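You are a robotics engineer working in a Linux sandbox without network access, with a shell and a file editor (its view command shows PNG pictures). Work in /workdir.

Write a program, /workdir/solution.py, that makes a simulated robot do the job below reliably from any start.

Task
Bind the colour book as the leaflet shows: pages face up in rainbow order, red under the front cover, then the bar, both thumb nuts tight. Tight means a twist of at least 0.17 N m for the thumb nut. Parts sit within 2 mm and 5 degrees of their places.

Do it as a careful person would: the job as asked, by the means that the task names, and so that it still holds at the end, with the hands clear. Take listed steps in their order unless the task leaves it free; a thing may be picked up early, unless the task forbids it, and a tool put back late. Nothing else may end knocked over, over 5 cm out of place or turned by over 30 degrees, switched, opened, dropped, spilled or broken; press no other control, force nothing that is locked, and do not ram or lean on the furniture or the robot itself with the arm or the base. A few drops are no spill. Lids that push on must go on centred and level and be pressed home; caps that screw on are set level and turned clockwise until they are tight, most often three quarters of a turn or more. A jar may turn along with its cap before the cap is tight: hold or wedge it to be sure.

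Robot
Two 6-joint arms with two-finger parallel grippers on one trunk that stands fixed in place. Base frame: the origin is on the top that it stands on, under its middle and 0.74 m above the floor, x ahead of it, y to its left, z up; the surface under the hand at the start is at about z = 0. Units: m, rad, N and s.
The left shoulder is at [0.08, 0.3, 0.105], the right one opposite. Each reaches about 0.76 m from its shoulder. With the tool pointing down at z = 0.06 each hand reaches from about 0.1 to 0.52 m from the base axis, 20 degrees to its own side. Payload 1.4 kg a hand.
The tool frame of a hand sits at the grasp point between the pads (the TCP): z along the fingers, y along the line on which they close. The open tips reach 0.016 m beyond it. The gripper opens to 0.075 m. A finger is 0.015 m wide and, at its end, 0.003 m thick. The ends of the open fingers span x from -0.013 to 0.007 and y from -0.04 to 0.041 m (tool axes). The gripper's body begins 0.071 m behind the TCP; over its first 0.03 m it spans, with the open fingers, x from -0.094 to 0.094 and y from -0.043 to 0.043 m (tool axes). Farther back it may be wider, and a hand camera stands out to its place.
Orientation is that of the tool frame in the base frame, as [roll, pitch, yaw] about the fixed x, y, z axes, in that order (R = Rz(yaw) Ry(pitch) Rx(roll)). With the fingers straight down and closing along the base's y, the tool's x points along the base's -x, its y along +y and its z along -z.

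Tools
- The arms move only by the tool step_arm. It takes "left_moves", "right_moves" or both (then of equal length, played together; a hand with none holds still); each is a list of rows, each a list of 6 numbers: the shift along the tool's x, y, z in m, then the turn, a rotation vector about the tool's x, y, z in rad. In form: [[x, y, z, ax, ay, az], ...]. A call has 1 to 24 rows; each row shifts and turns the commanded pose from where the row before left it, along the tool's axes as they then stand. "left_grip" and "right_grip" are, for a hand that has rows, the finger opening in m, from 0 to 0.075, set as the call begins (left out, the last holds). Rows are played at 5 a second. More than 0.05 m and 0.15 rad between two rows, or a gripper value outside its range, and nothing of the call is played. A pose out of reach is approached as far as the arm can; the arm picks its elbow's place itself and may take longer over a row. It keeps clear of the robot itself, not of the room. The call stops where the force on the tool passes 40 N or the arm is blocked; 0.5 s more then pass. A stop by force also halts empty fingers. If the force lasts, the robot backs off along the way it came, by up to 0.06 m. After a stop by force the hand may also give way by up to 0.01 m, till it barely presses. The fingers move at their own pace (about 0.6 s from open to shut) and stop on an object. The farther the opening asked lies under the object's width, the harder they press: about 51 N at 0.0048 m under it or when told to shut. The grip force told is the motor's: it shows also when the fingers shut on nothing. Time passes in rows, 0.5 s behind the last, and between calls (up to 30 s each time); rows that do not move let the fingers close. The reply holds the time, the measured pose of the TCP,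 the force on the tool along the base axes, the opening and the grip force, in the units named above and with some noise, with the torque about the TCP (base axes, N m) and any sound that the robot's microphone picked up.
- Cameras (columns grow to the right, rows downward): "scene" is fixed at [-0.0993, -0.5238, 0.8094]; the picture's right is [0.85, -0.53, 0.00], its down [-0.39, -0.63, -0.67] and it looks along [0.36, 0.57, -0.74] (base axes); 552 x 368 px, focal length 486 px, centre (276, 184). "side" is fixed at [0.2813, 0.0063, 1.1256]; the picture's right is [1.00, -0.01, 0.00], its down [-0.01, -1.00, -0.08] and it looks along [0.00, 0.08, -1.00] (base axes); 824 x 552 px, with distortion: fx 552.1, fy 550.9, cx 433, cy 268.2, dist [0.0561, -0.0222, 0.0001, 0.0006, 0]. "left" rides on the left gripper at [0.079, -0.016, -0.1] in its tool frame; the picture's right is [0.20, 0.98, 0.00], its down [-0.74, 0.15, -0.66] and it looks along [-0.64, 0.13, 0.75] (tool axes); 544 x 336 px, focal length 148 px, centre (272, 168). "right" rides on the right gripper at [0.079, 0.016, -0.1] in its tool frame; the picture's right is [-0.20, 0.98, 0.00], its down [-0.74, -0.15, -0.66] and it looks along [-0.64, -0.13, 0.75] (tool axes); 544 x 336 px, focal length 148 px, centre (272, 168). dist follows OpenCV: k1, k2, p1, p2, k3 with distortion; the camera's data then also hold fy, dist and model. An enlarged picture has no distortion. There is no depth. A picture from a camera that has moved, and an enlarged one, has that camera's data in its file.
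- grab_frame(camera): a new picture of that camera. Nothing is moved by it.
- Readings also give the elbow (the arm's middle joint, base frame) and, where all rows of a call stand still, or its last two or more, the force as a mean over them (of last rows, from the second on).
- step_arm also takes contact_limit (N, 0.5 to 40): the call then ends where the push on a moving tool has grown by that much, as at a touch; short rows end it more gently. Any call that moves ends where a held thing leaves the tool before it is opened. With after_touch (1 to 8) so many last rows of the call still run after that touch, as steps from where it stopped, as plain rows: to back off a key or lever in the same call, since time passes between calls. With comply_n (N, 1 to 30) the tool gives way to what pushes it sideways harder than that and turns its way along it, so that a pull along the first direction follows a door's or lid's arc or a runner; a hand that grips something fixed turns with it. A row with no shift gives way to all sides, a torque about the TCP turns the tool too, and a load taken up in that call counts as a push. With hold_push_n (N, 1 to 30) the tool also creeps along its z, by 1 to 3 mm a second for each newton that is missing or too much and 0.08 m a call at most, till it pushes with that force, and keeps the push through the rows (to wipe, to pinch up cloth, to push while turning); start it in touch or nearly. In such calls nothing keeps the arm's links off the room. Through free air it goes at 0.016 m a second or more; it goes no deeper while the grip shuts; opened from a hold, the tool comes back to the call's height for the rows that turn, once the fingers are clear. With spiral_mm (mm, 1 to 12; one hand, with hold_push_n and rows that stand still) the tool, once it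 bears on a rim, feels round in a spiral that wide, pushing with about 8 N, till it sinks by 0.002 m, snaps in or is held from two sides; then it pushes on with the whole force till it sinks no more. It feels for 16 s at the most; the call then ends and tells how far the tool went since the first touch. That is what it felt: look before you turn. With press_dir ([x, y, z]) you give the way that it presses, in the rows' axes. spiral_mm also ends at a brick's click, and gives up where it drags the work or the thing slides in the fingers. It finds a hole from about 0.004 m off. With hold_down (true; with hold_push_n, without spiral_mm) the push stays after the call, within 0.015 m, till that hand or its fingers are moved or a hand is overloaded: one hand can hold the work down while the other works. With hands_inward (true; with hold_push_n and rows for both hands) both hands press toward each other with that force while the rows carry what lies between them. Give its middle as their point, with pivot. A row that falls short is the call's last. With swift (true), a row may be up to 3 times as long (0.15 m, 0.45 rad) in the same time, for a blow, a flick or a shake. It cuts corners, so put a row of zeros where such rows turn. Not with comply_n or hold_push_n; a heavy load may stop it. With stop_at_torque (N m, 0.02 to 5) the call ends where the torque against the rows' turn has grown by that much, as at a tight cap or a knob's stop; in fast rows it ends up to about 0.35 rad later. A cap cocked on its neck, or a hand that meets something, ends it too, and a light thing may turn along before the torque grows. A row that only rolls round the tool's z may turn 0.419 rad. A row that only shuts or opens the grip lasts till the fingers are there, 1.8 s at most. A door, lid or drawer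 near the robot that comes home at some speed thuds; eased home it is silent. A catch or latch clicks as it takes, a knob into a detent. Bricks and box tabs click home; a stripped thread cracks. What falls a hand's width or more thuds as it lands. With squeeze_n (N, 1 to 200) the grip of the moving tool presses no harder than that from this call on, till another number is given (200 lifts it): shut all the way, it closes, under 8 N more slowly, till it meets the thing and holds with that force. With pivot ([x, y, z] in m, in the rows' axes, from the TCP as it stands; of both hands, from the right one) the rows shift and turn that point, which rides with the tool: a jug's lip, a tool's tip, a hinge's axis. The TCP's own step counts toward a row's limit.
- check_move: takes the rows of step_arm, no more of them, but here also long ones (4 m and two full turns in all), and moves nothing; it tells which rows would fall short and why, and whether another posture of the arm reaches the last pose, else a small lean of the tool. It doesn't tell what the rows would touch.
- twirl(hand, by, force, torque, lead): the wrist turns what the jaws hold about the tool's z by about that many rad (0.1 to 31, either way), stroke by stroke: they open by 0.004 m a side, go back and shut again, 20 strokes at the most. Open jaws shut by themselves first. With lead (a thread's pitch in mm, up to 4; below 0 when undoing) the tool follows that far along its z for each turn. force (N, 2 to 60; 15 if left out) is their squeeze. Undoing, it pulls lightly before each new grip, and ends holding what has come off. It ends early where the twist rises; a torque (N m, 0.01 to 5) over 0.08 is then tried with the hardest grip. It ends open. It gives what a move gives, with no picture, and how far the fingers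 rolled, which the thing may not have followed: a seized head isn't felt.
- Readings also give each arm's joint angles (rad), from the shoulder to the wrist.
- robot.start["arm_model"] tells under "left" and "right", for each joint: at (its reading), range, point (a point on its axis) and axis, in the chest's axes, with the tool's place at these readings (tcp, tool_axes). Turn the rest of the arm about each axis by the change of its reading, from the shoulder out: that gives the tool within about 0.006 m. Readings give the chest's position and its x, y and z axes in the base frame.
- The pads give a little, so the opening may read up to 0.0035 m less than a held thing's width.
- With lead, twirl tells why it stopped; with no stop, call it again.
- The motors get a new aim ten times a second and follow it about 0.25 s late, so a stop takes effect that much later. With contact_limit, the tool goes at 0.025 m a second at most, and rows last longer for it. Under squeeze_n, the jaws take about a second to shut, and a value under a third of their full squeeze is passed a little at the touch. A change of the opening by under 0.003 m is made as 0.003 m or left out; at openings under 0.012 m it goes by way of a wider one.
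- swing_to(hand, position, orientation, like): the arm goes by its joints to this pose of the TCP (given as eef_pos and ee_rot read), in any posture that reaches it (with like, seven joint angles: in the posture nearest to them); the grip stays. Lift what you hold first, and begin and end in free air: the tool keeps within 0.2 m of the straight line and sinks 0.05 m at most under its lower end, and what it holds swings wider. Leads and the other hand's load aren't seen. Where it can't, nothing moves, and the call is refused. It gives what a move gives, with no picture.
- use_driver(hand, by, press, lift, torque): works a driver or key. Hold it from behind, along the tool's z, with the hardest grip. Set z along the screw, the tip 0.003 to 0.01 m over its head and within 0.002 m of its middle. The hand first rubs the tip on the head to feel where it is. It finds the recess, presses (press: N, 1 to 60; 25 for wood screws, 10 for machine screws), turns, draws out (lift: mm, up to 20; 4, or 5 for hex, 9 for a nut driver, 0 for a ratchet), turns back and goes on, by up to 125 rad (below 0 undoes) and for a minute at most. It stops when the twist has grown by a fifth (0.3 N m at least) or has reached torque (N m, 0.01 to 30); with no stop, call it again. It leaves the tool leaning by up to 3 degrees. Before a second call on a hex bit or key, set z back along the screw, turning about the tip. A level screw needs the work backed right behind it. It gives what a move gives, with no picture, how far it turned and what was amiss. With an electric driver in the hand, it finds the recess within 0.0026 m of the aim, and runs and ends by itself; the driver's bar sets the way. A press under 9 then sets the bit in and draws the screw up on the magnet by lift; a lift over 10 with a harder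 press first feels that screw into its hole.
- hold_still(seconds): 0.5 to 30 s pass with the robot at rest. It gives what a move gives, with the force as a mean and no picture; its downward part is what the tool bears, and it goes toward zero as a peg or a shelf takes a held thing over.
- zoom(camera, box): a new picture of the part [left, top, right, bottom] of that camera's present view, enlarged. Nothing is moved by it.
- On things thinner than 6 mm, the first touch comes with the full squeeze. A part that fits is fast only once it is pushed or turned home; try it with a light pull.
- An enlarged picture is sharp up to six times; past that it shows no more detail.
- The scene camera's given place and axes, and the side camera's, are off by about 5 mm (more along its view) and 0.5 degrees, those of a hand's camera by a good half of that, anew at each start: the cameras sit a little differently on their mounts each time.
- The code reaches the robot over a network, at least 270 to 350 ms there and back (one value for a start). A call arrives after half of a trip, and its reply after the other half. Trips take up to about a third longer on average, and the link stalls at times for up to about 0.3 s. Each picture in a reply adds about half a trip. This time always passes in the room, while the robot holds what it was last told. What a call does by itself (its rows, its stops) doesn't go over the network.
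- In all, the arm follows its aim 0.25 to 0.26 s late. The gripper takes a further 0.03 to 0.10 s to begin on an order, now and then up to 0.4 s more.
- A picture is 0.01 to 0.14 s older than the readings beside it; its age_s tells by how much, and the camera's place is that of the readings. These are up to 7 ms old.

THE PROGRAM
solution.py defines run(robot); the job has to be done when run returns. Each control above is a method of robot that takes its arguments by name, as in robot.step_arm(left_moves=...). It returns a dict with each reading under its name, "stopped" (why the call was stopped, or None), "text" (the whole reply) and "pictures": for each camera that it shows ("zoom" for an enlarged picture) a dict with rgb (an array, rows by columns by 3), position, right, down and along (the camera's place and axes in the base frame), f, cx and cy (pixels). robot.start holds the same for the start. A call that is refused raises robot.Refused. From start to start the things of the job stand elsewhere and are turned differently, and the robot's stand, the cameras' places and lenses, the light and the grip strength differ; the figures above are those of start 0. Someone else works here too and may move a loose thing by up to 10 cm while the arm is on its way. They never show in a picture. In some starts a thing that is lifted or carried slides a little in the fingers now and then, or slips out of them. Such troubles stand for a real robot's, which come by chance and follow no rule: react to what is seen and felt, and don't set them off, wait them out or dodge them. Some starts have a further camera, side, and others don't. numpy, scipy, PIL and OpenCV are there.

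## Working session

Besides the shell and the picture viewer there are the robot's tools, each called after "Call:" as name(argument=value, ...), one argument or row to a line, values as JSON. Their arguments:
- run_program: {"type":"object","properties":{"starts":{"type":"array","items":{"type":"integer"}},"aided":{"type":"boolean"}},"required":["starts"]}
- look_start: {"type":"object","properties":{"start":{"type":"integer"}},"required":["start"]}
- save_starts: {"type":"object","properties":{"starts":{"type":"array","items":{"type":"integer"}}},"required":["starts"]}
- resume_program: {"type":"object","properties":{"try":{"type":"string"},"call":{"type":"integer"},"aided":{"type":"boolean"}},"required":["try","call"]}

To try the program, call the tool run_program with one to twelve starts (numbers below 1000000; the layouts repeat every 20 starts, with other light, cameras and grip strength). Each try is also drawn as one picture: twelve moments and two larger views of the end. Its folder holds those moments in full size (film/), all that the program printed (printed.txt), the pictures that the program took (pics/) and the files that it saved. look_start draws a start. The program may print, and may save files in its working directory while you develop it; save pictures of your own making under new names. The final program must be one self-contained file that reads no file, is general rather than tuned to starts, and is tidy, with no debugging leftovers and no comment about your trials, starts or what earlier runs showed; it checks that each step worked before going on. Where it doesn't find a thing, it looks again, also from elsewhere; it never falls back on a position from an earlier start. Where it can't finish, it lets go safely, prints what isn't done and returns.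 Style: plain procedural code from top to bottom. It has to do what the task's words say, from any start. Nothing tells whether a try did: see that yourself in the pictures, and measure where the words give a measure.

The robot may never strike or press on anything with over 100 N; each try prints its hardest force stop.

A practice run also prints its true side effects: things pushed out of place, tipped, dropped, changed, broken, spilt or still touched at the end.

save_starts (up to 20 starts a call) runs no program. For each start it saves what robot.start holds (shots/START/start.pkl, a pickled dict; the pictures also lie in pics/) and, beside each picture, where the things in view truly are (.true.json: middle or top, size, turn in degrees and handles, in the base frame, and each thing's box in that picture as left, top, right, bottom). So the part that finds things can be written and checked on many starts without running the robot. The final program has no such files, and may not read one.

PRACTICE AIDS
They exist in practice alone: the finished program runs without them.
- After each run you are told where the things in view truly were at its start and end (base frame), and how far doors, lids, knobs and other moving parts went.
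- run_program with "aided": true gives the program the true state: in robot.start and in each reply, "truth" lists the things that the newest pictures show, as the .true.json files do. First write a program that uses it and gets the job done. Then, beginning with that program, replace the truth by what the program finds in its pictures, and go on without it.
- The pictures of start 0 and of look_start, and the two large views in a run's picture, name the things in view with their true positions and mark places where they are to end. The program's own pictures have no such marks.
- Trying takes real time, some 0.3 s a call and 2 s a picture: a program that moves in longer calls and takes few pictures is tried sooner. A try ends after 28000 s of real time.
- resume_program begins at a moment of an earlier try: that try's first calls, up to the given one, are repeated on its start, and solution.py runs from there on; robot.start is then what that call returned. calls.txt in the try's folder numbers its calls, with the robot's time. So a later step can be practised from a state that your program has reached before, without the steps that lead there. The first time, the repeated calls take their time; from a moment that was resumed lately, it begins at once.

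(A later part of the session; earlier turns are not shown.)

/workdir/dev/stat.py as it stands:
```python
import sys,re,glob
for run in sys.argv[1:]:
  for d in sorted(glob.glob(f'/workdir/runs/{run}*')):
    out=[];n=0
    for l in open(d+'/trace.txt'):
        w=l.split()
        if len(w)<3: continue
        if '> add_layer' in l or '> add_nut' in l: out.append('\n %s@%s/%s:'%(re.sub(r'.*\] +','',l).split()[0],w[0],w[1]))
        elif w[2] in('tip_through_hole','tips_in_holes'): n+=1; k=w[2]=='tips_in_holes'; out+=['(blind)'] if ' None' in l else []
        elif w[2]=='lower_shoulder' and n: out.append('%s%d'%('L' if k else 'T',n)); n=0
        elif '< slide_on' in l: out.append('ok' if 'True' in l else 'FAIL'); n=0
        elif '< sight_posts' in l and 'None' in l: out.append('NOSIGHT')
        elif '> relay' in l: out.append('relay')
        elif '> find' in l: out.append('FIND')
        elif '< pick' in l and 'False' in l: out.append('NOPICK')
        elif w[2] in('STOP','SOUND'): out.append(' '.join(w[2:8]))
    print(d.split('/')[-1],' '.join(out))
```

```bash
cd /workdir && ls runs | tail -14; python3 dev/stat.py 052 | tr -d '\n' | sed 's/052_start/\n/g' | sed -E 's/@[0-9]+\/[0-9]+//g'
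```

```text
050_start45
051_start45
052_start60
052_start61
052_start63
052_start66
052_start68
052_start69
052_start70
052_start71
052_start73
052_start74
052_start76
052_start79

60  pink: T5 L4 ok  purple: relay T10 L3 ok  blue: relay T12 L5 ok  green: T5 L5 ok  yellow: T7 L9 ok  orange: relay T14 L14 ok  red: T9 L13 ok  front: relay NOPICK FIND T4 L9 L3 ok  bar: T4 L6 ok  0: relay  1:
61  pink: T3 L8 ok  purple: relay T6 L7 L3 ok  blue: T8 L6 ok  green: FIND T7 L6 ok  yellow: T3 L5 ok  orange: relay T7 L3 L2 ok  red: T6 L6 ok  front: relay T2 L4 ok  bar: T6 L6 L9 L7 L7 ok  0:  1:
63  pink: FIND T5 L4 ok  purple: relay T5 L6 ok  blue: relay T8 L5 L4 ok  green: T2 L4 L7 ok  yellow: T4 L6 ok  orange: relay T3 L12 ok  red: T7 L6 ok  front: relay T4 L6 ok  bar: T6 L9 L2 ok  0: relay  1: FIND FIND FIND FIND FIND FIND
66  pink: T9 L8 ok  purple: relay T4 L9 ok  blue: relay T6 L8 ok  green: T7 L3 ok  yellow: T4 L5 L4 L14 L1 ok  orange: relay T1 L4 ok  red: FIND T5 L3 ok  front: relay T1 L4 ok  bar: NOPICK FIND T8 L6 ok  0: relay  1: FIND FIND FIND FIND FIND FIND
68  pink: T7 L10 ok  purple: relay T14 L6 ok  blue: relay T11 L6 ok  green: T8 T7 L9 ok  yellow: T9 L13 L4 ok  orange: relay T5 L3 L4 ok  red: T3 L9 ok  front: relay T6 L11 ok  bar: T9 L8 L4 L8 L8 L8 L9 FAIL T7 T4 FAIL T6 T4 FAIL FIND T4 T8 FAIL T7 T9 FAIL T6 T9 FAIL FIND T4 T5 FAIL T7 T5 FAIL T9 T12 FAIL FIND T4 T3 FAIL T6 T8 FAIL T5 T8 FAIL
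69  pink: T3 L4 ok  purple: relay NOPICK FIND T3 L4 ok  blue: relay T6 L3 ok  green: T4 L5 ok  yellow: T4 L6 L5 ok  orange: relay T4 L9 ok  red: T4 L5 L3 ok  front: relay T14 L7 ok  bar: T2 L3 ok  0:  1: relay
70  pink: T9 L3 L4 ok  purple: relay T14 L5 ok  blue: relay T4 L5 ok  green: T5 L4 ok  yellow: T4 L3 ok  orange: relay NOPICK FIND T6 L4 ok  red: T7 L14 L3 ok  front: relay T3 L7 ok  bar: T6 L6 ok  0: relay  1: STOP step_arm stopped in row 5 NOPICK
71  pink: T9 L5 ok  purple: relay T5 L5 ok  blue: T8 L7 ok  green: FIND T8 L9 ok  yellow: T6 L10 ok  orange: relay T8 L10 ok  red: T4 L12 ok  front: T6 L9 ok  bar: FIND NOPICK T6 L6 L1 L5 L7 L7 L7 FAIL T4 L5 ok  0:  1:
73  pink: T8 L5 ok  purple: relay T3 L5 ok  blue: relay T3 L5 ok  green: T3 L4 ok  yellow: T4 L7 ok  orange: relay T11 L3 ok  red: T4 L3 ok  front: relay T5 L14 ok  bar: T11 L7 ok  0: relay  1:
74  pink: T7 T14 FAIL T5 L14 L4 L9 ok  purple: relay FIND T3 L4 L5 L4 ok  blue: relay T5 L6 ok  green: T4 L9 L9 ok  yellow: T4 L6 ok  orange: relay T1 L7 L4 L4 ok  red: T13 L6 ok  front: relay FIND T7 L7 ok  bar: T8 L5 ok  0: relay  1: FIND
76  pink: T12 L4 ok  purple: relay T1 L4 ok  blue: relay T12 L4 ok  green: T3 L10 ok  yellow: T9 L3 ok  orange: relay NOPICK FIND T5 L4 ok  red: T8 L3 L4 ok  front: relay T4 L3 ok  bar: T3 L4 ok  0: relay  1:
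79  pink: FIND T11 L5 ok  purple: relay T3 L4 L7 ok  blue: relay T7 L5 ok  green: T8 L7 ok  yellow: T10 L14 ok  orange: relay T6 L4 L7 ok  red: T10 L5 ok  front: relay T9 L3 L3 ok  bar: T4 L3 ok  0: relay NOPICK FIND relay  1:
```

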